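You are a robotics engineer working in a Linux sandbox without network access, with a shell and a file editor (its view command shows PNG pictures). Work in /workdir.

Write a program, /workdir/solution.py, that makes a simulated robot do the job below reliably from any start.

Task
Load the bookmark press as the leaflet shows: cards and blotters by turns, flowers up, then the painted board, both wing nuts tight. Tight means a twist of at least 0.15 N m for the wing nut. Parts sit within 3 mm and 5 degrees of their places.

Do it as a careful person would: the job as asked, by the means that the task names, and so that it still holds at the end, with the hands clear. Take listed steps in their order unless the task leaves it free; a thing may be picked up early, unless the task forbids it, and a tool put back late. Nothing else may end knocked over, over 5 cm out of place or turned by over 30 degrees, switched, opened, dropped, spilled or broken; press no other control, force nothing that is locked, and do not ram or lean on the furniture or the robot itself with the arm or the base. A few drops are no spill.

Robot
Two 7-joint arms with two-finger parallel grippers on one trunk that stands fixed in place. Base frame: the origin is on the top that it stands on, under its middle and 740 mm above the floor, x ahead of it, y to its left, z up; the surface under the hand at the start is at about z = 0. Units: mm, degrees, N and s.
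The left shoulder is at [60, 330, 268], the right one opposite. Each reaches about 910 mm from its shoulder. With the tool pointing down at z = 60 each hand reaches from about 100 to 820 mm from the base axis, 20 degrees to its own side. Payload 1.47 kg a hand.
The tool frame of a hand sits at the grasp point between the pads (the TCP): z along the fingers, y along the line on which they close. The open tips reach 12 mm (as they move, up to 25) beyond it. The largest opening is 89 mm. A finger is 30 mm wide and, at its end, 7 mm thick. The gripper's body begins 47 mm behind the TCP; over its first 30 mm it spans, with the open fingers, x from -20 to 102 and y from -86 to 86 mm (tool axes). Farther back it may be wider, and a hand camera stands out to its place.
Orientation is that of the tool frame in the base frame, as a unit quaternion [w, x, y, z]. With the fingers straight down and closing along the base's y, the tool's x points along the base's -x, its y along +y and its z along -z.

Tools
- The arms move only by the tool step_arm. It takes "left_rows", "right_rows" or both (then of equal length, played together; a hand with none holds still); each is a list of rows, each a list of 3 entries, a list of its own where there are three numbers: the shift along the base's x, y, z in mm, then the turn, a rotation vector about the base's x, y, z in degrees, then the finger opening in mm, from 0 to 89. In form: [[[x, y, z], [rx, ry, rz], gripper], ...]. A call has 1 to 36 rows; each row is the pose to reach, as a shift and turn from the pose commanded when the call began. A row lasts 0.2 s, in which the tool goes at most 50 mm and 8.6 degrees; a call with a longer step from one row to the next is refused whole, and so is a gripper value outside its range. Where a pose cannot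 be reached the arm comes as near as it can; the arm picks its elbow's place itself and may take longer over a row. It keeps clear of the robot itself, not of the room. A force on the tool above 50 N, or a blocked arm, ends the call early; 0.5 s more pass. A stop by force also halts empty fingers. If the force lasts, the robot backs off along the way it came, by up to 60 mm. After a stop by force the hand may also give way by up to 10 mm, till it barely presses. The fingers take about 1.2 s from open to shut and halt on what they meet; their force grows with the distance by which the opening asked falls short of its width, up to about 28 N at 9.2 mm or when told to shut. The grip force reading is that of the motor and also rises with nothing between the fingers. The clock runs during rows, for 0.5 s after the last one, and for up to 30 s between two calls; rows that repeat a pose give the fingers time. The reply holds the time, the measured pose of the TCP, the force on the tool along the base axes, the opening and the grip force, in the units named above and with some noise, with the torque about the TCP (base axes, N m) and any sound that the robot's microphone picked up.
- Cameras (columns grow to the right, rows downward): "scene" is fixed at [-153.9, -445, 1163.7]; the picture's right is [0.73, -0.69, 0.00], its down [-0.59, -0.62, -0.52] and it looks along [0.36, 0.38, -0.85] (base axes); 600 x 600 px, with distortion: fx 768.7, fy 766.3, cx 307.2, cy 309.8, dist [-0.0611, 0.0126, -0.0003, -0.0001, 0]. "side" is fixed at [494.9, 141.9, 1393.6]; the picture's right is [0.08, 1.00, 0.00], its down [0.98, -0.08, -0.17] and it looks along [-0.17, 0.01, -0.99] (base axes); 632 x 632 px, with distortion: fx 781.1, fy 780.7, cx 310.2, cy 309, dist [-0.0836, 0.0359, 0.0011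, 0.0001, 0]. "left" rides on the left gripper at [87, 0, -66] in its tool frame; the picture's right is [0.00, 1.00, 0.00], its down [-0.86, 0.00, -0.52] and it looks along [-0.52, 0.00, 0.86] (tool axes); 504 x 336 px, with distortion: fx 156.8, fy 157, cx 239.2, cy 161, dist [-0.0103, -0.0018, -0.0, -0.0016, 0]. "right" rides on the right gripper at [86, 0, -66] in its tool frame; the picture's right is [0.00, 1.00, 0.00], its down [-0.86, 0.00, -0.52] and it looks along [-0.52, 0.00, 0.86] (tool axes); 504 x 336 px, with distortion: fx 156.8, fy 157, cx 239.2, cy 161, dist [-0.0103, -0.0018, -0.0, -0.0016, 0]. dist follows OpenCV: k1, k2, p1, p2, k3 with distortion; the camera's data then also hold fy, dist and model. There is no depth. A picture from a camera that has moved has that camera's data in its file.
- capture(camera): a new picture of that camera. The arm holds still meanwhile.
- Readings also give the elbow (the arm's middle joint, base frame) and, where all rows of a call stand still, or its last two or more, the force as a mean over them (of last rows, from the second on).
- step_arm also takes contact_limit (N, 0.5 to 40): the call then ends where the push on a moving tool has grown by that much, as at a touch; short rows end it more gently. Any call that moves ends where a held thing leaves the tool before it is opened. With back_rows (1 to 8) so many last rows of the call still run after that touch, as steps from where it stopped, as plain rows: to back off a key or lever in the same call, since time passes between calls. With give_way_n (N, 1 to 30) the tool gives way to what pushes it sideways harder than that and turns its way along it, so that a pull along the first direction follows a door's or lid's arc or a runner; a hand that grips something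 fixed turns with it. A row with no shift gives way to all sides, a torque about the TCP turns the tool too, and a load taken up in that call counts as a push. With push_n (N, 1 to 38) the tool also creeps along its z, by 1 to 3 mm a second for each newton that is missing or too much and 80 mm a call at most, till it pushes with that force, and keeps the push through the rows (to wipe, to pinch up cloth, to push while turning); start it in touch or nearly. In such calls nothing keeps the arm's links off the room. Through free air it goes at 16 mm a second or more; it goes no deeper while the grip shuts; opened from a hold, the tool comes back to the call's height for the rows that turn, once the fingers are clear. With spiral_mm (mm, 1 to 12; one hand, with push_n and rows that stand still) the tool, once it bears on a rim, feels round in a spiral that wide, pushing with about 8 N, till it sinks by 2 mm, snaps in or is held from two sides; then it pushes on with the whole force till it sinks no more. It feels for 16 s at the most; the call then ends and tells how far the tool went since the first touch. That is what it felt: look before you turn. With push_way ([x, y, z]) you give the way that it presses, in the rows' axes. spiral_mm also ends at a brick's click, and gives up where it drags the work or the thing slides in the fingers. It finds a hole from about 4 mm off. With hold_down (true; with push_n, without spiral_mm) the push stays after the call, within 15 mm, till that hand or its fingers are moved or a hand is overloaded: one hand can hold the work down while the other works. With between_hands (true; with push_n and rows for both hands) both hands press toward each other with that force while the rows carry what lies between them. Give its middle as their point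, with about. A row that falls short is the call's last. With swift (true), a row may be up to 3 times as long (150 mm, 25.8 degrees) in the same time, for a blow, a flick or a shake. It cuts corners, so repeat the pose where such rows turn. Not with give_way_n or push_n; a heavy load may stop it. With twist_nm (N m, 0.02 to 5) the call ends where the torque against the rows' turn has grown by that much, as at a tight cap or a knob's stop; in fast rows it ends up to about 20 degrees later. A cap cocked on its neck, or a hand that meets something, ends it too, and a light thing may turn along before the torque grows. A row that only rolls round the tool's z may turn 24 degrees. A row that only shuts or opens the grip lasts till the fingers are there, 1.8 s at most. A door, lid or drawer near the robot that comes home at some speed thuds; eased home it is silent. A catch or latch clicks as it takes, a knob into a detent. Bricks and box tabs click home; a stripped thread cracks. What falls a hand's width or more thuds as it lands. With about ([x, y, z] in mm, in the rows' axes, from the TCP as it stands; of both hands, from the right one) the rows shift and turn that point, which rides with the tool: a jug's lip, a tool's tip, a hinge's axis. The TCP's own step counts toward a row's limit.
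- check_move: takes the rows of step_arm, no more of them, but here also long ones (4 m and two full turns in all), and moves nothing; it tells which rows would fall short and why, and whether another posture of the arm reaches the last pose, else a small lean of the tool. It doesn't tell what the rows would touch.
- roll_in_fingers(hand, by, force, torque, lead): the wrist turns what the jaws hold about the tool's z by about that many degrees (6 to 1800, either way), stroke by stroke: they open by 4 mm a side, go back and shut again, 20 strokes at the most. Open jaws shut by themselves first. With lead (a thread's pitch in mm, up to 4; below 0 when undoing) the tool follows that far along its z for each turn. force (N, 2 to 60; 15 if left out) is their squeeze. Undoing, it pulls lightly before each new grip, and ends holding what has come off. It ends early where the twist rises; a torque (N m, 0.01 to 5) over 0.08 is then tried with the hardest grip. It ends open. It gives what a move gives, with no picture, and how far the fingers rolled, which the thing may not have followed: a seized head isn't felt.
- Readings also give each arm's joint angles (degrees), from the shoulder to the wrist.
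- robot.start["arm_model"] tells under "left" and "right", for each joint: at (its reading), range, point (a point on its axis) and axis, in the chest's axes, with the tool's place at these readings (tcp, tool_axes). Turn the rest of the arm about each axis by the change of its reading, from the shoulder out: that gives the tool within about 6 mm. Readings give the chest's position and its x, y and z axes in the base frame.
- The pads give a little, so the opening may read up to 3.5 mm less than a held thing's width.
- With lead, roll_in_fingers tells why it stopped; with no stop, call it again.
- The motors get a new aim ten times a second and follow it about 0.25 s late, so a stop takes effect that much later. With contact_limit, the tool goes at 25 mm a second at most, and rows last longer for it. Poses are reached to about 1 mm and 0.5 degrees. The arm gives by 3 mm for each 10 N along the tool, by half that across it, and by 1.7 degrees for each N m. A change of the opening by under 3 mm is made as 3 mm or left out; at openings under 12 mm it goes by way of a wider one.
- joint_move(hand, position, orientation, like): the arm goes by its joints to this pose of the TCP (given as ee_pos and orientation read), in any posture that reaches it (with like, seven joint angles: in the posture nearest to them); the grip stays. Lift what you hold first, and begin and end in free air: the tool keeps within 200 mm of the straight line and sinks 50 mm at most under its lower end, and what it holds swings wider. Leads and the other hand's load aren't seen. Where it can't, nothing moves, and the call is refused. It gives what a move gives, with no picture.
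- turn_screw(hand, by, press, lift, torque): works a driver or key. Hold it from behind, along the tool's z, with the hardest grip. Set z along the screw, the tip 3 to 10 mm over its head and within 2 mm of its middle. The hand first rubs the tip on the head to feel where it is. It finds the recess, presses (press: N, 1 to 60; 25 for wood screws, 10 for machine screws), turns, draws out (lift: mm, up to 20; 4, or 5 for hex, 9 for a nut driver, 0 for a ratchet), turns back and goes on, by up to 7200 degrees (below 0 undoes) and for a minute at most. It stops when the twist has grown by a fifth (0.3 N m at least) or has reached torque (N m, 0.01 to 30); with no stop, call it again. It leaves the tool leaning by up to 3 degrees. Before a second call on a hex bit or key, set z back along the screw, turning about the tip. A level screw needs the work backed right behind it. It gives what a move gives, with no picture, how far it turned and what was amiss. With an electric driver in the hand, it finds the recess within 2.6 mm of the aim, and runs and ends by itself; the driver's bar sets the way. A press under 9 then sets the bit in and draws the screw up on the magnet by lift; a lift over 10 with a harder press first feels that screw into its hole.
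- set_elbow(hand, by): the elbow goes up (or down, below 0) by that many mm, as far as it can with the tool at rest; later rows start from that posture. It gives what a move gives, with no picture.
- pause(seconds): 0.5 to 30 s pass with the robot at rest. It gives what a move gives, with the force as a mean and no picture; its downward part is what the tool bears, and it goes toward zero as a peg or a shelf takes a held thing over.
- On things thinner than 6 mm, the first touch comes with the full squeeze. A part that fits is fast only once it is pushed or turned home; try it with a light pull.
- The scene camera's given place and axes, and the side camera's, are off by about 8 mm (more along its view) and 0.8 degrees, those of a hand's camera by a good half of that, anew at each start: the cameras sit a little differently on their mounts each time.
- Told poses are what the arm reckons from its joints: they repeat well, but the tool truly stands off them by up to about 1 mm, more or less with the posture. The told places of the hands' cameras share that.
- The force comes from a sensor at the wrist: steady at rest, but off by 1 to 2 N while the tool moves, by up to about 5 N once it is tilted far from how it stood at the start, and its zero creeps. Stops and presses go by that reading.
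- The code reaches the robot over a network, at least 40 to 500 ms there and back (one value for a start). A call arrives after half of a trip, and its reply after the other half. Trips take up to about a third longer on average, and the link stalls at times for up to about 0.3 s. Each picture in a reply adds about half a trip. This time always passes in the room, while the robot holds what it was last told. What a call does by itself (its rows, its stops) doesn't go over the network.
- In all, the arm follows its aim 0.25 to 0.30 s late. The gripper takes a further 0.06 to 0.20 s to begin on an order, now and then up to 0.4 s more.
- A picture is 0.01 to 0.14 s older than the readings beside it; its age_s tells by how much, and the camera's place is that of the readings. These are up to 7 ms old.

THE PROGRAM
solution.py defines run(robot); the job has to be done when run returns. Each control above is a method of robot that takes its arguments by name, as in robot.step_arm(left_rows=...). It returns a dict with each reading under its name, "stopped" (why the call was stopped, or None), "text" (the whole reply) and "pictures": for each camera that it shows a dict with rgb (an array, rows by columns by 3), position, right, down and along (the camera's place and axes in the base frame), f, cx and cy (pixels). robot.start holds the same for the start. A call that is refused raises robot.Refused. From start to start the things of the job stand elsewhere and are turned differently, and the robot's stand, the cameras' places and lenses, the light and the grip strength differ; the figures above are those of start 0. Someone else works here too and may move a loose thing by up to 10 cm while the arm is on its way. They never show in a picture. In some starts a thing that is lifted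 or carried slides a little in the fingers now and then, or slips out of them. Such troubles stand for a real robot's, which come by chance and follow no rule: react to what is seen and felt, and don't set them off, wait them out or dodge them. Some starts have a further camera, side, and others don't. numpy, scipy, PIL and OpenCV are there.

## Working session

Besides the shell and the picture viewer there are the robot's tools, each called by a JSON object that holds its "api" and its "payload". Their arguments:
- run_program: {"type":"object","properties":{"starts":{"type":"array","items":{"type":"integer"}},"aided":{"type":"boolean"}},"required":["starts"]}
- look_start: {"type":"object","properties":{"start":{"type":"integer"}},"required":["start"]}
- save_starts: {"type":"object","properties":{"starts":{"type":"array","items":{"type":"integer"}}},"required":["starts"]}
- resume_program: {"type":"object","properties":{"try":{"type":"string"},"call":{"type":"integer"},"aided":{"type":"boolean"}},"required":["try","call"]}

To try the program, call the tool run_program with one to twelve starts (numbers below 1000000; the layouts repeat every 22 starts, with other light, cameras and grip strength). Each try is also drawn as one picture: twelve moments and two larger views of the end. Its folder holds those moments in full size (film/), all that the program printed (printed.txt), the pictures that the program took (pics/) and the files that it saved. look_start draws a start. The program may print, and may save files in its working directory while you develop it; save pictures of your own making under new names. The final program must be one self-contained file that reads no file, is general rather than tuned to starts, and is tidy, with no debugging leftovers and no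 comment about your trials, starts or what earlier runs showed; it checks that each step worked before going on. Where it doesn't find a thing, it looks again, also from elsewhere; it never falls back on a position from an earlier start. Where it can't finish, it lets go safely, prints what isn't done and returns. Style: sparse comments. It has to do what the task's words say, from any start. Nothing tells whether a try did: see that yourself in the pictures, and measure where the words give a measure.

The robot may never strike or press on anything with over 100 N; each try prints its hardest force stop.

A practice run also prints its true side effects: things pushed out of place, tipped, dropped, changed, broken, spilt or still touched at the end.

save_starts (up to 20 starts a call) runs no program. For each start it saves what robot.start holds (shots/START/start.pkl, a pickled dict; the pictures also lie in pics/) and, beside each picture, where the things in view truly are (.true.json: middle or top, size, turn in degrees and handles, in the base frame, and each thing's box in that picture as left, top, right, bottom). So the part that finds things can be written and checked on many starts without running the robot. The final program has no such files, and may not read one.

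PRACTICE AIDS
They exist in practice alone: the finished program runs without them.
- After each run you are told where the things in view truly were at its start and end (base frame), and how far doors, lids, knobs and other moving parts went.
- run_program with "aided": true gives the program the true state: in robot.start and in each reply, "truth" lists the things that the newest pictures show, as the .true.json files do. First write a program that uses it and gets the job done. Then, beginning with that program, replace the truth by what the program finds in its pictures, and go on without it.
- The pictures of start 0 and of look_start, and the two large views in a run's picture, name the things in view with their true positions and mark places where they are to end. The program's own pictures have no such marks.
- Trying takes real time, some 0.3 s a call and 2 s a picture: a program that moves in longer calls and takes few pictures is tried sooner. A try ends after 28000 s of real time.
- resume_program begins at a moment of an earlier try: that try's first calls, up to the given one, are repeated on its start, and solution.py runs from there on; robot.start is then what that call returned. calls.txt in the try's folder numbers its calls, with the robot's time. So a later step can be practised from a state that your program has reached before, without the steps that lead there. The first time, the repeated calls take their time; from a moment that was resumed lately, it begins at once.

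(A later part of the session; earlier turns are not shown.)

```bash
cd /workdir && wc -l dev/src/*.py && cat dev/src/a_core.py dev/src/b_shot.py
```

```text
  117 dev/src/a_core.py
  113 dev/src/b_shot.py
  217 dev/src/c_sheet.py
  161 dev/src/d_nut.py
   68 dev/src/e_room.py
  314 dev/src/f_arm.py
  436 dev/src/g_job.py
  242 dev/src/h_nuts.py
   18 dev/src/z_run.py
 1686 total
"""Loads the bookmark press: card, daisies, card, fern, card, painted board, two wing nuts.

A pose is x, y, z, yaw, pitch, roll. A sheet's frame sits on its top face, a nut's under its hub.
A hand's frame sits at the TCP with z up the wrist and the camera on the side of -x.
"""
from contextlib import suppress
from functools import cached_property, partial

import cv2
import numpy as np
from scipy import ndimage, optimize
from scipy.spatial.transform import Rotation

STACK = ("base", "card", "daisy", "card", "fern", "card", "board")
THICKNESS = {"base": 14.0, "card": 4.0, "daisy": 2.5, "fern": 2.5, "board": 10.0}
HALF_LENGTH, HALF_WIDTH = 100.0, 28.0
HOLE_X, HOLE_RADIUS = 82.0, 3.9
HOLES = np.array([[-HOLE_X, 0, 0], [HOLE_X, 0, 0]])
BOLT_TOP = 51.0
RAIL_TOP, RIM_TOP, TRAY_FLOOR = 18.0, 12.0, 6.0
PAD_HALF = 15.5
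LENS = np.array([-87.0, 0.0, 66.0])
UP = np.array([0.0, 0.0, 1.0])
DOWNWARD = np.diag([-1.0, 1.0, -1.0])


class Trouble(Exception):
    """A step did not work out."""


# ---------------------------------------------------------------- geometry

def wrap(angle, period=360.0):
    return (angle + period / 2) % period - period / 2


def length(v):
    return np.linalg.norm(v, axis=-1)


def unit(v):
    return v / np.maximum(length(v)[..., None], 1e-9)


def heading(angle):
    a = np.radians(angle)
    return np.stack([np.cos(a), np.sin(a), np.zeros_like(a)], -1)


def bearing(v):
    return np.degrees(np.arctan2(v[..., 1], v[..., 0]))


def grid(*axes):
    return np.stack(np.meshgrid(*axes, indexing="ij"), -1).reshape(-1, len(axes)).astype(float)


def offset(x=0.0, y=0.0, z=0.0, yaw=0.0, pitch=0.0, roll=0.0):
    return np.stack(np.broadcast_arrays(x, y, z, yaw, pitch, roll), -1).astype(float)


def axes_of(pose):
    angles = np.moveaxis(np.radians(pose[..., 3:]), -1, 0)
    (ca, cb, cc), (sa, sb, sc) = np.cos(angles), np.sin(angles)
    return np.stack([ca * cb, ca * sb * sc - sa * cc, ca * sb * cc + sa * sc,
                     sa * cb, sa * sb * sc + ca * cc, sa * sb * cc - ca * sc,
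                     -sb, cb * sc, cb * cc], -1).reshape(pose.shape[:-1] + (3, 3))


def pose_of(position, axes):
    angles = [np.arctan2(axes[..., 1, 0], axes[..., 0, 0]), -np.arcsin(np.clip(axes[..., 2, 0], -1, 1)),
              np.arctan2(axes[..., 2, 1], axes[..., 2, 2])]
    return np.concatenate([position, np.degrees(np.stack(angles, -1))], -1)


def to_world(pose, points):
    return np.asarray(points, float) @ axes_of(pose).swapaxes(-1, -2) + pose[..., None, :3]


def to_local(pose, points):
    return (points - pose[..., None, :3]) @ axes_of(pose)


def compose(pose, inner):
    return pose_of(to_world(pose, inner[..., None, :3])[..., 0, :], axes_of(pose) @ axes_of(inner))


def relative(pose, other):
    return pose_of(to_local(pose, other[..., None, :3])[..., 0, :], axes_of(pose).swapaxes(-1, -2) @ axes_of(other))


def inverse(pose):
    return relative(pose, offset())


def segment_distance(points, a, b):
    share = np.clip(((points - a) * (b - a)).sum(-1) / np.maximum(((b - a) ** 2).sum(-1), 1e-9), 0, 1)
    return length(points - a - share[..., None] * (b - a))


def sheet_distance(pose, points):
    """How far points lie outside a sheet's outline."""
    return (np.abs(to_local(pose, points)[..., :2]) - [HALF_LENGTH, HALF_WIDTH]).max(-1)


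def bolt_distance(press, points):
    return length(np.abs(to_local(press, points)[..., :2]) - [HOLE_X, 0])


def backed(hand, by):
    """The hand drawn back, half upward and half along its fingers."""
    return hand + offset(*by * unit(UP + axes_of(hand)[:, 2]))


def tip_reach(gap):
    """How far the finger tips stand beyond the TCP."""
    return np.interp(gap, [0, 14, 25, 36, 46, 56, 70, 80, 89], [24.3, 25.1, 25.1, 24.5, 23.4, 21.8, 18.7, 15.7, 12.3])


# ---------------------------------------------------------------- pictures

TABLE, GREY, TRAY, WOOD, PINK, YELLOW, LEAF, PETAL, DARK = range(9)
# log(red / green) and log(blue / green), once the picture is balanced on the table's colour
HUES = ((TABLE, -0.12, 0.13), (TABLE, -0.25, 0.2), (GREY, 0.0, 0.01), (GREY, 0.03, -0.07), (TRAY, -0.13, -0.1),
        (TRAY, -0.12, -0.25), (WOOD, 0.15, -0.22), (WOOD, 0.2, -0.38), (WOOD, 0.3, -0.6), (WOOD, 0.4, -0.9),
        (PINK, 0.22, 0.1), (PINK, 0.38, 0.1), (YELLOW, 0.03, -0.4), (YELLOW, 0.05, -0.65), (LEAF, -0.3, -0.6),
        (PETAL, 0.75, -0.3), (PETAL, 0.2, 0.45))


def hues_of(rgb, gains=1):
    unclipped = np.where(rgb > 250, 1.1 * rgb, rgb).astype(np.float32)
    soft = cv2.GaussianBlur(unclipped * gains, (0, 0), 0.8) + 4
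    return np.log(soft[..., ::2] / soft[..., 1:2])


def colour_gains(shots):
    """Channel gains that give the table top, the commonest bluish thing, its usual colour."""
    hues = np.vstack([hues_of(shot.raw)[:180:2, 130:370:2].reshape(-1, 2) for shot in shots])
    blueness = hues[:, 1] - hues[:, 0]
    table = np.median(hues[blueness > np.percentile(blueness, 65)], 0)
    for _ in range(4):
        table = np.median(hues[length(hues - table) < 0.06], 0)
    red, blue = np.exp(HUES[0][1:] - table)
    return np.float32([red, 1, blue])


def hidden_by_hand(points, gap):
    """Which points of the hand's frame the fingers hide from the camera."""
    ray = points - LENS
    share = (-PAD_HALF - LENS[0]) / np.maximum(ray[..., :1], 1e-6)
    _, y, z = np.moveaxis(LENS + share * ray, -1, 0)
    fingers = (z > -tip_reach(gap) - 10) & (1.45 * np.abs(y) > gap / 2 - 7) & (np.abs(y) < gap / 2 + 26)
    return (share[..., 0] < 1) & (fingers | (z > np.where(np.abs(y) < gap / 4, 38, 26)))


class Shot:
    """A picture of a hand camera. The mount is the camera's own shift and turn from its told place."""

    def __init__(self, picture, gains, mount, hand, gap, pillars):
        self.raw, self.gains = np.asarray(picture["rgb"]), gains
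        self.told_place = np.array(picture["position"], float)
        self.told_axes = Rotation.from_matrix(np.array([picture[k] for k in ("right", "down", "along")]).T).as_matrix()
        self.focus = np.array([picture["f"], picture.get("fy", picture["f"])])
        self.centre = np.array([picture["cx"], picture["cy"]])
        self.dist = picture.get("dist", np.zeros(5))
        self.mount, self.hand, self.gap, self.pillars = mount, hand, gap, pillars

    @cached_property
    def rgb(self):
        return self.raw.astype(np.float32) * self.gains

    @cached_property
    def hues(self):
        return hues_of(self.raw, self.gains)

    @cached_property
    def labels(self):
        known = np.float32(HUES)
        labels = known[length(self.hues[:, :, None] - known[:, 1:]).argmin(-1), 0].astype(np.uint8)
        labels[cv2.blur(self.rgb, (3, 3)).max(-1) < 40] = DARK
        return labels

    @property
    def place(self):
        return self.told_place + self.told_axes @ self.mount[:3]

    def project(self, points, mount=None):
        seen = to_local(self.mount if mount is None else mount, (points - self.told_place) @ self.told_axes)
        x, y = np.moveaxis(np.clip(seen[..., :2] / np.maximum(seen[..., 2:], 1e-3), -2, 2), -1, 0)
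        k1, k2, p1, p2, _ = self.dist
        r = x * x + y * y
        gain = 1 + k1 * r + k2 * r * r
        return np.stack([x * gain + 2 * p1 * x * y + p2 * (r + 2 * x * x),
                         y * gain + p1 * (r + 2 * y * y) + 2 * p2 * x * y], -1) * self.focus + self.centre

    def sees(self, points):
        pixels = self.project(points)
        seen = ((pixels > 4) & (pixels < np.array(self.labels.shape[::-1]) - 5)).all(-1)
        seen &= unit(points - self.place) @ self.told_axes[:, 2] > 0.47
        for pillar in self.pillars:
            seen &= segment_distance(pillar[:2], self.place[:2], points[..., :2]) > 60
        return seen & ~hidden_by_hand(to_local(self.hand, points), self.gap)

    def read(self, image, points):
        return sample(image, self.project(points))

    def share(self, labels):
        return cv2.GaussianBlur(np.isin(self.labels, labels).astype(np.float32), (0, 0), 0.7)


def sample(image, pixels):
    count = pixels.size // 2
    where = np.resize(pixels.astype(np.float32), (count // 1024 + 1, 1024, 2))
    way = cv2.INTER_NEAREST if image.dtype == np.uint8 else cv2.INTER_LINEAR
    values = cv2.remap(image, where, None, way, borderMode=cv2.BORDER_REPLICATE)
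    return values.reshape((-1,) + image.shape[2:])[:count].reshape(pixels.shape[:-1] + image.shape[2:])


def cells(low, high, step, z=0.0):
    xs, ys = np.arange(low[0], high[0], step), np.arange(low[1], high[1], step)
    return grid(xs, ys, [z]).reshape(len(xs), len(ys), 3)


def mosaic(shots, points):
    """The share of each label at each point; steep, near views count most."""
    votes = np.zeros(points.shape[:-1] + (DARK + 1,), np.float32)
    for shot in shots:
        weight = shot.sees(points) * (300 / length(points - shot.place)) ** 6
        votes += weight[..., None] * (shot.read(shot.labels, points)[..., None] == np.arange(DARK + 1))
    return votes / (votes.sum(-1, keepdims=True) + 1e-3)
```

```bash
cd /workdir && cat dev/src/c_sheet.py dev/src/d_nut.py
```

```text
# ---------------------------------------------------------------- seeing sheets

TAN = [WOOD, YELLOW]
GROUND = {"base": TAN, "card": TAN, "daisy": [PINK], "fern": TAN, "board": TAN}
MOTIF = {"base": TAN, "card": [WOOD], "daisy": [PINK, GREY], "fern": [YELLOW, LEAF, TRAY], "board": [PETAL]}
MOTIF_SHARE = {"base": 1.0, "card": 1.0, "daisy": 0.8, "fern": 0.6, "board": 0.3}
PLAIN_PARTS = np.vstack([grid(np.arange(-92, 93, 8), [-22, 22], [0]), grid([-93, 93], [-14, -8, 8, 14], [0])])
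WHOLE_SHEET = grid([-106, -HOLE_X, 0, HOLE_X, 106], [-30, 0, 30], [0])
MIDDLE_PART = grid(np.arange(-48, 49, 4), [-8, -4, 0, 4, 8], [0])
# how far a fitted pose may stray from its guess
LOOSE = np.array([20.0, 20, 15, 10, 8, 8])
FLAT = np.array([20.0, 20, 0.5, 10, 0.1, 0.1])
KNOWN = np.array([3.0, 3, 2, 2, 0.3, 0.2])
PINCHED = np.array([15.0, 2, 5, 1, 8, 0.2])
TIPPED = np.array([0.05, 2, 5, 1, 8, 0.2])
FAIR_FIT = 0.35


def window_mean(image, window):
    return cv2.filter2D(image, -1, window.astype(np.float32) / window.sum(), borderType=cv2.BORDER_CONSTANT)


def spot_sheets(shots, kind, top, low, high, count):
    """Rough poses of the patches that look most like a sheet of this kind."""
    points = cells(low, high, 4, top)
    seen = mosaic(shots, points)
    ground, motif = seen[..., GROUND[kind]].sum(-1), seen[..., MOTIF[kind]].sum(-1)
    around = 1 - ground - seen[..., GREY] - (kind == "base") * seen[..., TRAY] / 2
    patch = cells((-116, -116), (117, 117), 4)
    yaws = np.arange(0, 180, 4.0)
    scores = []
    for yaw in yaws:
        out = sheet_distance(offset(yaw=yaw), patch)
        middle = (out < -18) & (length(patch) < 50)
        scores.append(window_mean(ground, (out < 0) & (out > -14)) * window_mean(around, (out > 3) & (out < 13))
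                      * np.minimum(1, window_mean(motif, middle) / MOTIF_SHARE[kind]))
    best, turned = np.max(scores, 0), yaws[np.argmax(scores, 0)]
    found = []
    while len(found) < count and best.max() > 0.3:
        k = np.unravel_index(best.argmax(), best.shape)
        found.append(offset(*points[k], turned[k]))
        best[sheet_distance(found[-1], points) < 22] = 0
    return found


def sheet_outline(eye, depth):
    """Points, tangents and outward normals of a sheet's silhouette, seen from the eye."""
    sides, ends = grid(np.arange(-96, 97, 4), [-1, 1], [0]), grid([-1, 1], np.arange(-24, 25, 2), [0])
    points = np.vstack([sides * [1, HALF_WIDTH, 0], ends * [HALF_LENGTH, 1, 0]])
    normals = np.vstack([sides * [0, 1, 0], ends * [1, 0, 0]])
    points[((eye - points) * normals).sum(1) > 0, 2] = -depth
    return points, np.cross(UP, normals), normals


def find_edges(shot, ground, pose, outline, reach):
    """Where the ground colour ends along each normal: points, pixels, their normals, and the normals sought."""
    points, tangents, normals = outline
    seen = shot.sees(to_world(pose, points))
    if not seen.any():
        return points[:0], points[:0, :2], points[:0, :2], normals[:0], normals[:0]
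    pixels, ahead, beyond = (shot.project(to_world(pose, (points + 0.2 * way)[seen])) for way in (0, tangents, normals))
    across = unit(ahead - pixels)[:, ::-1] * [1, -1]
    across *= np.sign(((beyond - pixels) * across).sum(1, keepdims=True))
    steps = np.arange(-reach, reach + 0.1, 0.5)
    line = pixels[:, None] + steps[:, None] * across[:, None]
    drop = sample(ground, line - 1.5 * across[:, None]) - sample(ground, line + 1.5 * across[:, None])
    edges = pixels + steps[(drop * (1 - 0.3 * np.abs(steps) / reach)).argmax(1), None] * across
    fine = np.arange(-2.5, 2.6, 0.5)
    for _ in range(3):
        colours = sample(shot.rgb, edges[:, None] + fine[:, None] * across[:, None])
        outer, contrast = colours[:, -1], colours[:, 0] - colours[:, -1]
        # leave out the outer colour's own direction, so that shadows beside the edge don't count
        contrast -= outer * ((contrast * outer).sum(1) / ((outer ** 2).sum(1) + 2000))[:, None]
        level = (colours - outer[:, None]) @ unit(contrast)[:, :, None]
        inside = np.clip(level / np.maximum(level[:, :1], 1), 0, 1)
        edges += (0.5 * inside.sum(1) - 2.75) * across
    good = (drop.max(1) > 0.4) & (level[:, 0, 0] > 9)
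    return points[seen][good], edges[good], across[good], normals[seen][good], normals[seen]


def find_holes(shot, pose, reach):
    """Those of the holes that show as dark dots within so many mm of their places, and their pixels."""
    patch = cells((-34, -34), (35, 35), 1)
    radius = length(cells((-9, -9), (10, 10), 1))
    holes, pixels = [], []
    for hole in HOLES:
        points = to_world(pose, hole + patch)
        light = np.log(shot.read(shot.rgb, points)[..., 0] + 10)
        dip = cv2.erode(light, np.uint8(np.abs(radius - 8.5) < 1)) - window_mean(light, radius < HOLE_RADIUS)
        dip *= shot.sees(points) & (length(patch * [1, 1.5, 0]) < reach)
        if dip.max() > 0.12:
            dot = length(patch - patch.reshape(-1, 3)[dip.argmax()]) < 6.5
            darkness = np.clip(np.percentile(light[dot], 75) - light[dot], 1e-6, dip.max())
            holes.append(hole)
            pixels.append(shot.project(np.average(points[dot], 0, darkness)))
    return np.reshape(holes, (-1, 3)), np.reshape(pixels, (-1, 2))


def fit_outline(shots, kind, guess, freedom, bolted=False, calibrate=False):
    """Fits a pose, and perhaps the camera's mount, to edges and open holes. Also gives the share of them
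    that agree, lengthwise or crosswise, whichever is less."""
    depth = guess[2] if bolted and kind != "daisy" else THICKNESS[kind]
    grounds = [shot.share(GROUND[kind]) for shot in shots]
    spread = np.r_[freedom, 0.3, [5, 5, 5, 0.6, 0.6, 0.6] if calibrate else []]
    prior = np.r_[guess, np.zeros(len(spread) - 6)]
    state = np.r_[guess, 0, shots[0].mount if calibrate else []]
    with_holes = [] if bolted else shots

    def misses(x):
        return np.concatenate([((shot.project(to_world(x[:6], points), x[7:] if calibrate else None) - edges)
                                * across).sum(1) + x[6] for shot, (points, edges, across, *_) in zip(shots, found)])

    def others(x, weight):
        return np.concatenate([(x - prior) / spread] + [weight * (shot.project(to_world(x[:6], points)) - pixels).ravel()
                                                        for shot, (points, pixels) in zip(shots, holes)])

    def solve(residuals):
        return optimize.least_squares(residuals, state, method="lm", xtol=1e-5, ftol=1e-3).x

    holes = [find_holes(shot, guess, 24) for shot in with_holes]
    state = solve(lambda x: others(x, 1))
    for reach in (14, 8, 4, 2.5)[2 * (freedom is KNOWN):]:
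        holes = [find_holes(shot, state[:6], 1.5 * reach) for shot in with_holes]
        found = [find_edges(shot, ground, state[:6], sheet_outline(to_local(state[:6], shot.place)[0], depth), reach)
                 for shot, ground in zip(shots, grounds)]
        for scale in (reach, reach / 3, reach / 6):
            weights = 1 / np.hypot(1, misses(state) / scale)
            state = solve(lambda x: np.r_[weights * misses(x), others(x, reach / 2)])
        if calibrate:
            shots[0].mount[:] = state[7:]
    met, sought = (np.vstack([f[k] for f in found])[:, :2] ** 2 for k in (3, 4))
    agreeing = met[np.abs(misses(state)) < 1.1].sum(0) + [10 * sum(len(points) for points, _ in holes), 0]
    return state[:6], (agreeing / np.maximum(sought.sum(0), 16)).min()


def colour_share(shots, labels, points):
    seen = mosaic(shots, points)
    return seen[:, labels].sum() / max(seen[:, :DARK].sum(), 0.3 * len(points))


def fit_sheet(shots, kind, guess, freedom, bolted=False):
    """The pose of a sheet near the guess, and how well it fits, from 0 to 1."""
    pose, agreeing = fit_outline(shots, kind, guess, freedom, bolted)
    plain = colour_share(shots, GROUND[kind], to_world(pose, PLAIN_PARTS))
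    motif = colour_share(shots, MOTIF[kind], to_world(pose, MIDDLE_PART))
    dbg('fit', kind, len(shots), pose, round(agreeing, 2), round(plain, 2), round(motif, 2))
    return pose, agreeing * (plain > 0.65 and motif > 0.6 * MOTIF_SHARE[kind] and pose[2] > -2)


def bolts_show(shots, kind, pose):
    """Whether both bolts show against the sheet, as far as they are seen from the side."""
    shanks = grid([-HOLE_X, HOLE_X], [0], np.arange(4, BOLT_TOP - pose[2], 1.5))
    covered = []
    for shot in shots:
        eye = to_local(pose, shot.place)[0]
        behind = eye + (shanks - eye) * eye[2] / (eye[2] - shanks[:, 2:])
        telling = (length((behind - shanks)[:, :2]) > HOLE_RADIUS + 2.5) & (sheet_distance(offset(), behind) < -2)
        points = to_world(pose, shanks)
        aside = 7 * unit(np.cross(UP, points - shot.place))
        shank, *beside = np.log(shot.read(shot.rgb, np.stack([points, points - aside, points + aside])) + 10)
        covered.extend((np.abs(beside - shank).max(-1).min(0) > 0.1)[telling & shot.sees(points)])
    dbg('bolts', len(covered), np.sum(covered))
    return np.sum(covered) >= 0.3 * len(covered) - 2


def fit_press(shots, layers, guess, calibrate):
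    """The pose of the press's top if the press is near the guess and holds so many layers, else None."""
    kind, top = STACK[layers], sum(THICKNESS[kind] for kind in STACK[:layers + 1])

    def roughs():
        if not calibrate:
            yield offset(*guess[:2], top, guess[3]), KNOWN
        yield offset(*guess[:2], top, guess[3]), FLAT
        for pose in spot_sheets(shots, kind, top, guess[:2] - 220, guess[:2] + 220, 3):
            if length(pose[:2] - guess[:2]) < 115:
                yield pose, FLAT

    low, high = top - (2.5 if layers == 1 else 4.5), top + (1.5 if layers == 0 else 4.5)
    for rough, freedom in roughs():
        if freedom is FLAT:
            rough = fit_outline(shots, kind, rough, FLAT, True, calibrate)[0]
        pose, fit = fit_sheet(shots, kind, rough, KNOWN, True)
        if fit > FAIR_FIT and low < pose[2] < high and bolts_show(shots, kind, pose):
            return offset(*pose[:2], top, guess[3] + wrap(pose[3] - guess[3], 180))
        if calibrate:
            shots[0].mount[:] = 0
    return None


def sheet_near(shots, kind, guess, press):
    """The pose of a loose sheet of this kind at or near the guess, or None."""
    def spotted(top):
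        poses = spot_sheets(shots, kind, top, guess[:2] - 220, guess[:2] + 220, 3)
        return sorted(poses, key=lambda pose: length(pose[:2] - guess[:2]))

    def roughs():
        yield guess
        for top in (guess[2], 5, 30, 55):
            for pose in spotted(top)[:1]:
                for tilt in offset(pitch=[0, 15, -15, 0, 0], roll=[0, 0, 0, 35, -35])[:5 if top == 30 else 1]:
                    yield pose + tilt

    best, best_fit = None, FAIR_FIT
    for rough in roughs():
        pose, fit = fit_sheet(shots, kind, rough, LOOSE, kind == "base")
        if fit > best_fit and (kind == "base" or not is_top_of(press, pose)):
            best, best_fit = pose, fit + 0.05
        if best_fit > 0.8:
            break
    return best


def is_top_of(press, pose):
    x, y, z, yaw, pitch, _ = relative(press, pose)
    return max(abs(x), abs(y), abs(wrap(yaw, 180))) < 5 and z < 4 and abs(pitch) < 3


# ---------------------------------------------------------------- seeing nuts

WING = np.array([[6.6, 2.2], [11.2, 2.2], [17.4, 8.2], [18.0, 15.6], [15.5, 18.6], [12.0, 18.2], [5.4, 8.6]])
WING_HALF, HUB_HEIGHT, HUB_RADII = 1.5, 8.4, (7.0, 5.5)
NUT_MIDDLE = np.array([[0.0, 0.0, 9.0]])
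LYING = 113.0
# what comes near the table when the hand is tilted far: the fingers' sides and the gripper's body
HEEL = np.vstack([grid([PAD_HALF], [-24, 24], [-17, -10, -3, 4]), 53 * heading(np.arange(-30, 31, 10.0)) + 77 * UP])


def nut_edges():
    """Points along the nut's edges, each with its stretch of edge and the normals of both faces."""
    edges = []

    def add(a, b, one, other):
        count = int(np.ceil(length(b - a) / 3))
        edges.extend((a + (b - a) * (k + 0.5) / count, (b - a) / count, one, other) for k in range(count))

    for side, face in grid([-1, 1], [-1, 1]):
        corners = np.insert(WING * [side, 1], 1, face * WING_HALF, axis=1)
        for a, b in zip(corners, corners[1:]):
            add(a, b, np.array([0, face, 0]), unit(np.cross([0, side, 0], b - a)))
    slope = UP * (HUB_RADII[0] - HUB_RADII[1]) / HUB_HEIGHT
    for angle in np.r_[30:151:20, 210:331:20]:
        ahead, behind = heading(angle + 10.0), heading(angle - 10.0)
        for radius, z, end in zip(HUB_RADII, (0, HUB_HEIGHT), (-UP, UP)):
            add(radius * behind + z * UP, radius * ahead + z * UP, end, heading(angle) + slope)
        add(HUB_RADII[0] * heading(angle), HUB_RADII[1] * heading(angle) + HUB_HEIGHT * UP, behind + slope, ahead + slope)
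    return np.moveaxis(edges, 1, 0)


NUT_POINTS, NUT_STRETCHES, *NUT_FACES = nut_edges()


def metal_of(shot):
    return np.clip(1.3 - length(shot.hues - np.float32([0.0, 0.03])) / 0.11, 0, 1)


def spot_nuts(shots, points, allowed, count):
    """Places of the small patches that look most like bare metal."""
    total, weights = 0, 0.02
    for shot in shots:
        light = np.log(shot.rgb.mean(-1) + 15)
        busy = cv2.blur(np.abs(light - cv2.blur(light, (9, 9))), (7, 7))
        tinted = cv2.dilate(shot.share([WOOD, YELLOW, PINK]), np.ones((3, 3)))
        weight = shot.sees(points) * (300 / length(points - shot.place)) ** 6
        total = total + weight * shot.read((0.3 + metal_of(shot)) * np.tanh(busy / 0.05) * (1 - tinted), points)
        weights = weights + weight
    metal = cv2.GaussianBlur(total / weights, (0, 0), 3)
    along_lines = np.max([np.roll(metal, way, (0, 1)) + np.roll(metal, -way, (0, 1))
                          for way in np.rint(14 * heading(np.arange(0, 180, 15))[:, :2]).astype(int)], 0) / 2
    score = (metal - along_lines) * allowed
    found = []
    while len(found) < count and score.max() > 0.05:
        found.append(points[np.unravel_index(score.argmax(), score.shape)])
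        dbg('spot', found[-1], round(score.max(), 2))
        score[length(points - found[-1]) < 32] = 0
    return found


def middle_of(nut):
    return to_world(nut, NUT_MIDDLE)[..., 0, :]


def resting_nuts(states):
    """Nut poses from x and y of the middle, the height of what it lies on, and its angles."""
    poses = states * [0, 0, 0, 1, 1, 1]
    poses[:, :2] = states[:, :2] - middle_of(poses)[:, :2]
    poses[:, 2] = states[:, 2] - to_world(poses, NUT_POINTS)[..., 2].min(1)
    return poses


def nut_scores(shots, images, poses, blur):
    """How well the pictures show the silhouettes of nuts in these poses."""
    total = 0
    axes = axes_of(poses)
    for shot, image in zip(shots, images):
        view = unit(to_local(poses, shot.place)[:, 0] - NUT_MIDDLE)
        who, edge = np.nonzero((view @ NUT_FACES[0].T) * (view @ NUT_FACES[1].T) < 0)
        out = np.cross(NUT_STRETCHES[edge], view[who])
        step = blur * unit(out) * np.sign((out * (NUT_FACES[0] + NUT_FACES[1])[edge]).sum(1, keepdims=True))
        pairs = np.stack([NUT_POINTS[edge] - step, NUT_POINTS[edge] + step], 1)
        values = shot.read(image, pairs @ axes[who].swapaxes(1, 2) + poses[who, None, :3])
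        metal, light = (values[:, 0] - values[:, 1]).T
        evidence = metal + 0.7 * np.tanh(np.abs(light) / 0.2) - 0.25
        total = total + np.bincount(who, evidence * length(out), len(poses))
    return total / (100 * len(shots))


def fit_nut(shots, near, radius, floors):
    """The nut pose that explains the pictures best, and its score."""
    images = [np.dstack([metal_of(s), np.log(cv2.GaussianBlur(s.rgb.mean(-1), (0, 0), 0.6) + 15)]) for s in shots]
    random = np.random.default_rng(0)
    shifts = np.arange(-radius, radius + 1, 3.0)
    results = []
    for floor in floors:
        for pitches, roll, give, handicap in (([0], LYING, 0, 0), ([0], 0, 0, 0), ([-15, 15], 92, 1, 0.05)):
            states = grid(near[0] + shifts, near[1] + shifts, [floor], np.arange(0, 360 if roll else 180, 15), pitches, [roll])
            for blur, keep in zip(np.geomspace(2.2, 0.7, 7), (30, 16, 10, 8, 6, 4, 1)):
                scores = nut_scores(shots, images, resting_nuts(states), blur)
                best = states[np.argsort(-scores)[:keep]]
                spread = blur ** 2 * np.array([0.25, 0.25, 0, 1.5, 2 * give, 2 * give])
                states = np.vstack([best, best[random.integers(keep, size=300)] + random.normal(0, spread, (300, 6))])
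                states[:, 5] = np.minimum(states[:, 5], LYING - 0.8 * np.abs(states[:, 4]))
            results.append((resting_nuts(best)[0], scores.max() - handicap))
    return max(results, key=lambda result: result[1])


class Relief:
    """The heights of table, tray floor, rims, rails and press round a nut."""

    def __init__(self, shots, near, room):
        self.low, self.room = near[:2] - 70, room
        seen = {z: mosaic(shots, cells(self.low, near[:2] + 70, 1, z)) for z in (0, RIM_TOP, RAIL_TOP)}
        table, tray = (cv2.GaussianBlur(seen[0][..., labels].sum(-1), (0, 0), 5) for labels in ([TABLE], [TRAY, LEAF]))
        in_tray = ndimage.maximum_filter(tray, 41) > 0.4
        heights = np.select([(seen[RAIL_TOP][..., WOOD] > 0.75) & (ndimage.maximum_filter(table, 25) < 0.3),
                             seen[RIM_TOP][..., WOOD] > 0.75, tray > table], [RAIL_TOP, RIM_TOP, TRAY_FLOOR])
        self.heights = ndimage.maximum_filter(heights * in_tray, 3)

    def at(self, points):
        cell = np.rint(points[..., :2] - self.low).astype(int)
        k = np.clip(cell, 0, len(self.heights) - 2)
        press = self.room.press
        return np.select([bolt_distance(press, points) < 6, sheet_distance(press, points) < 2, (k == cell).all(-1),
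                          self.room.free_radius(points, []) == 0],
                         [BOLT_TOP, press[2], self.heights[k[..., 0], k[..., 1]], RAIL_TOP])


def nut_grasps(nut, height_at):
    """Hand poses that get the nut between the pads, the openings for them, and how doubtful each is."""
    yaw, pitch, roll, along = grid(np.arange(0, 360, 15), (-25, -12, 0, 15, 30, 45, 65), (-20, -10, 0, 10, 20),
                                   np.arange(-10, 11, 2)).T
    points = to_world(nut, NUT_POINTS)
    hands = offset(*middle_of(nut), nut[3] + yaw, pitch, roll)
    hands[:, :3] += (along * np.where(pitch, 1, 2))[:, None] * heading(hands[:, 3])
    across = to_local(hands, points)[..., 1]
    gaps = np.ptp(across, axis=1) + 9
    reach = tip_reach(gaps - 9)
    hands = compose(hands, offset(-PAD_HALF * np.sign(pitch), (across.max(1) + across.min(1)) / 2, reach))
    x, side, out = grid(np.linspace(-PAD_HALF, PAD_HALF, 8), [-1, 1], [-4, 0, 4, 8]).T
    tips = to_world(hands, offset(x, side * (gaps[:, None] / 2 + out), -reach[:, None])[..., :3])
    lowest = np.concatenate([tips, to_world(hands, HEEL)], 1)
    hands[:, 2] += (height_at(lowest) - lowest[..., 2]).max(1) + 0.7
    across = to_local(hands, points)[..., 1]
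    hands[:, :3] += (across.max(1) + across.min(1))[:, None] / 2 * heading(hands[:, 3] + 90)

    local = to_local(hands, points)
    depth = np.minimum(PAD_HALF - np.abs(local[..., 0]), local[..., 2] + reach[:, None])
    doubt, contacts = np.abs(roll) / 30, []
    for side in (-1, 1):
        levels = [np.where(depth > least, side * local[..., 1], -99) for least in (-1, 0.5, 1.5, 3)]
        first, sure = levels[0].max(1), levels[1].max(1)
        doubt += sum(np.minimum(first - level.max(1), 3) for level in levels[1:]) / 3 + 9 * (levels[2].max(1) < -90)
        touching = (levels[1] > sure[:, None] - 0.8)[..., None]
        contacts.append((touching * local).sum(1) / touching.sum(1))
    span = contacts[1] - contacts[0]
    doubt += 3 * length(span[:, ::2]) / np.maximum(span[:, 1], 1) + np.maximum(0, 9 - span[:, 1]) / 2
    return hands, gaps, doubt
```

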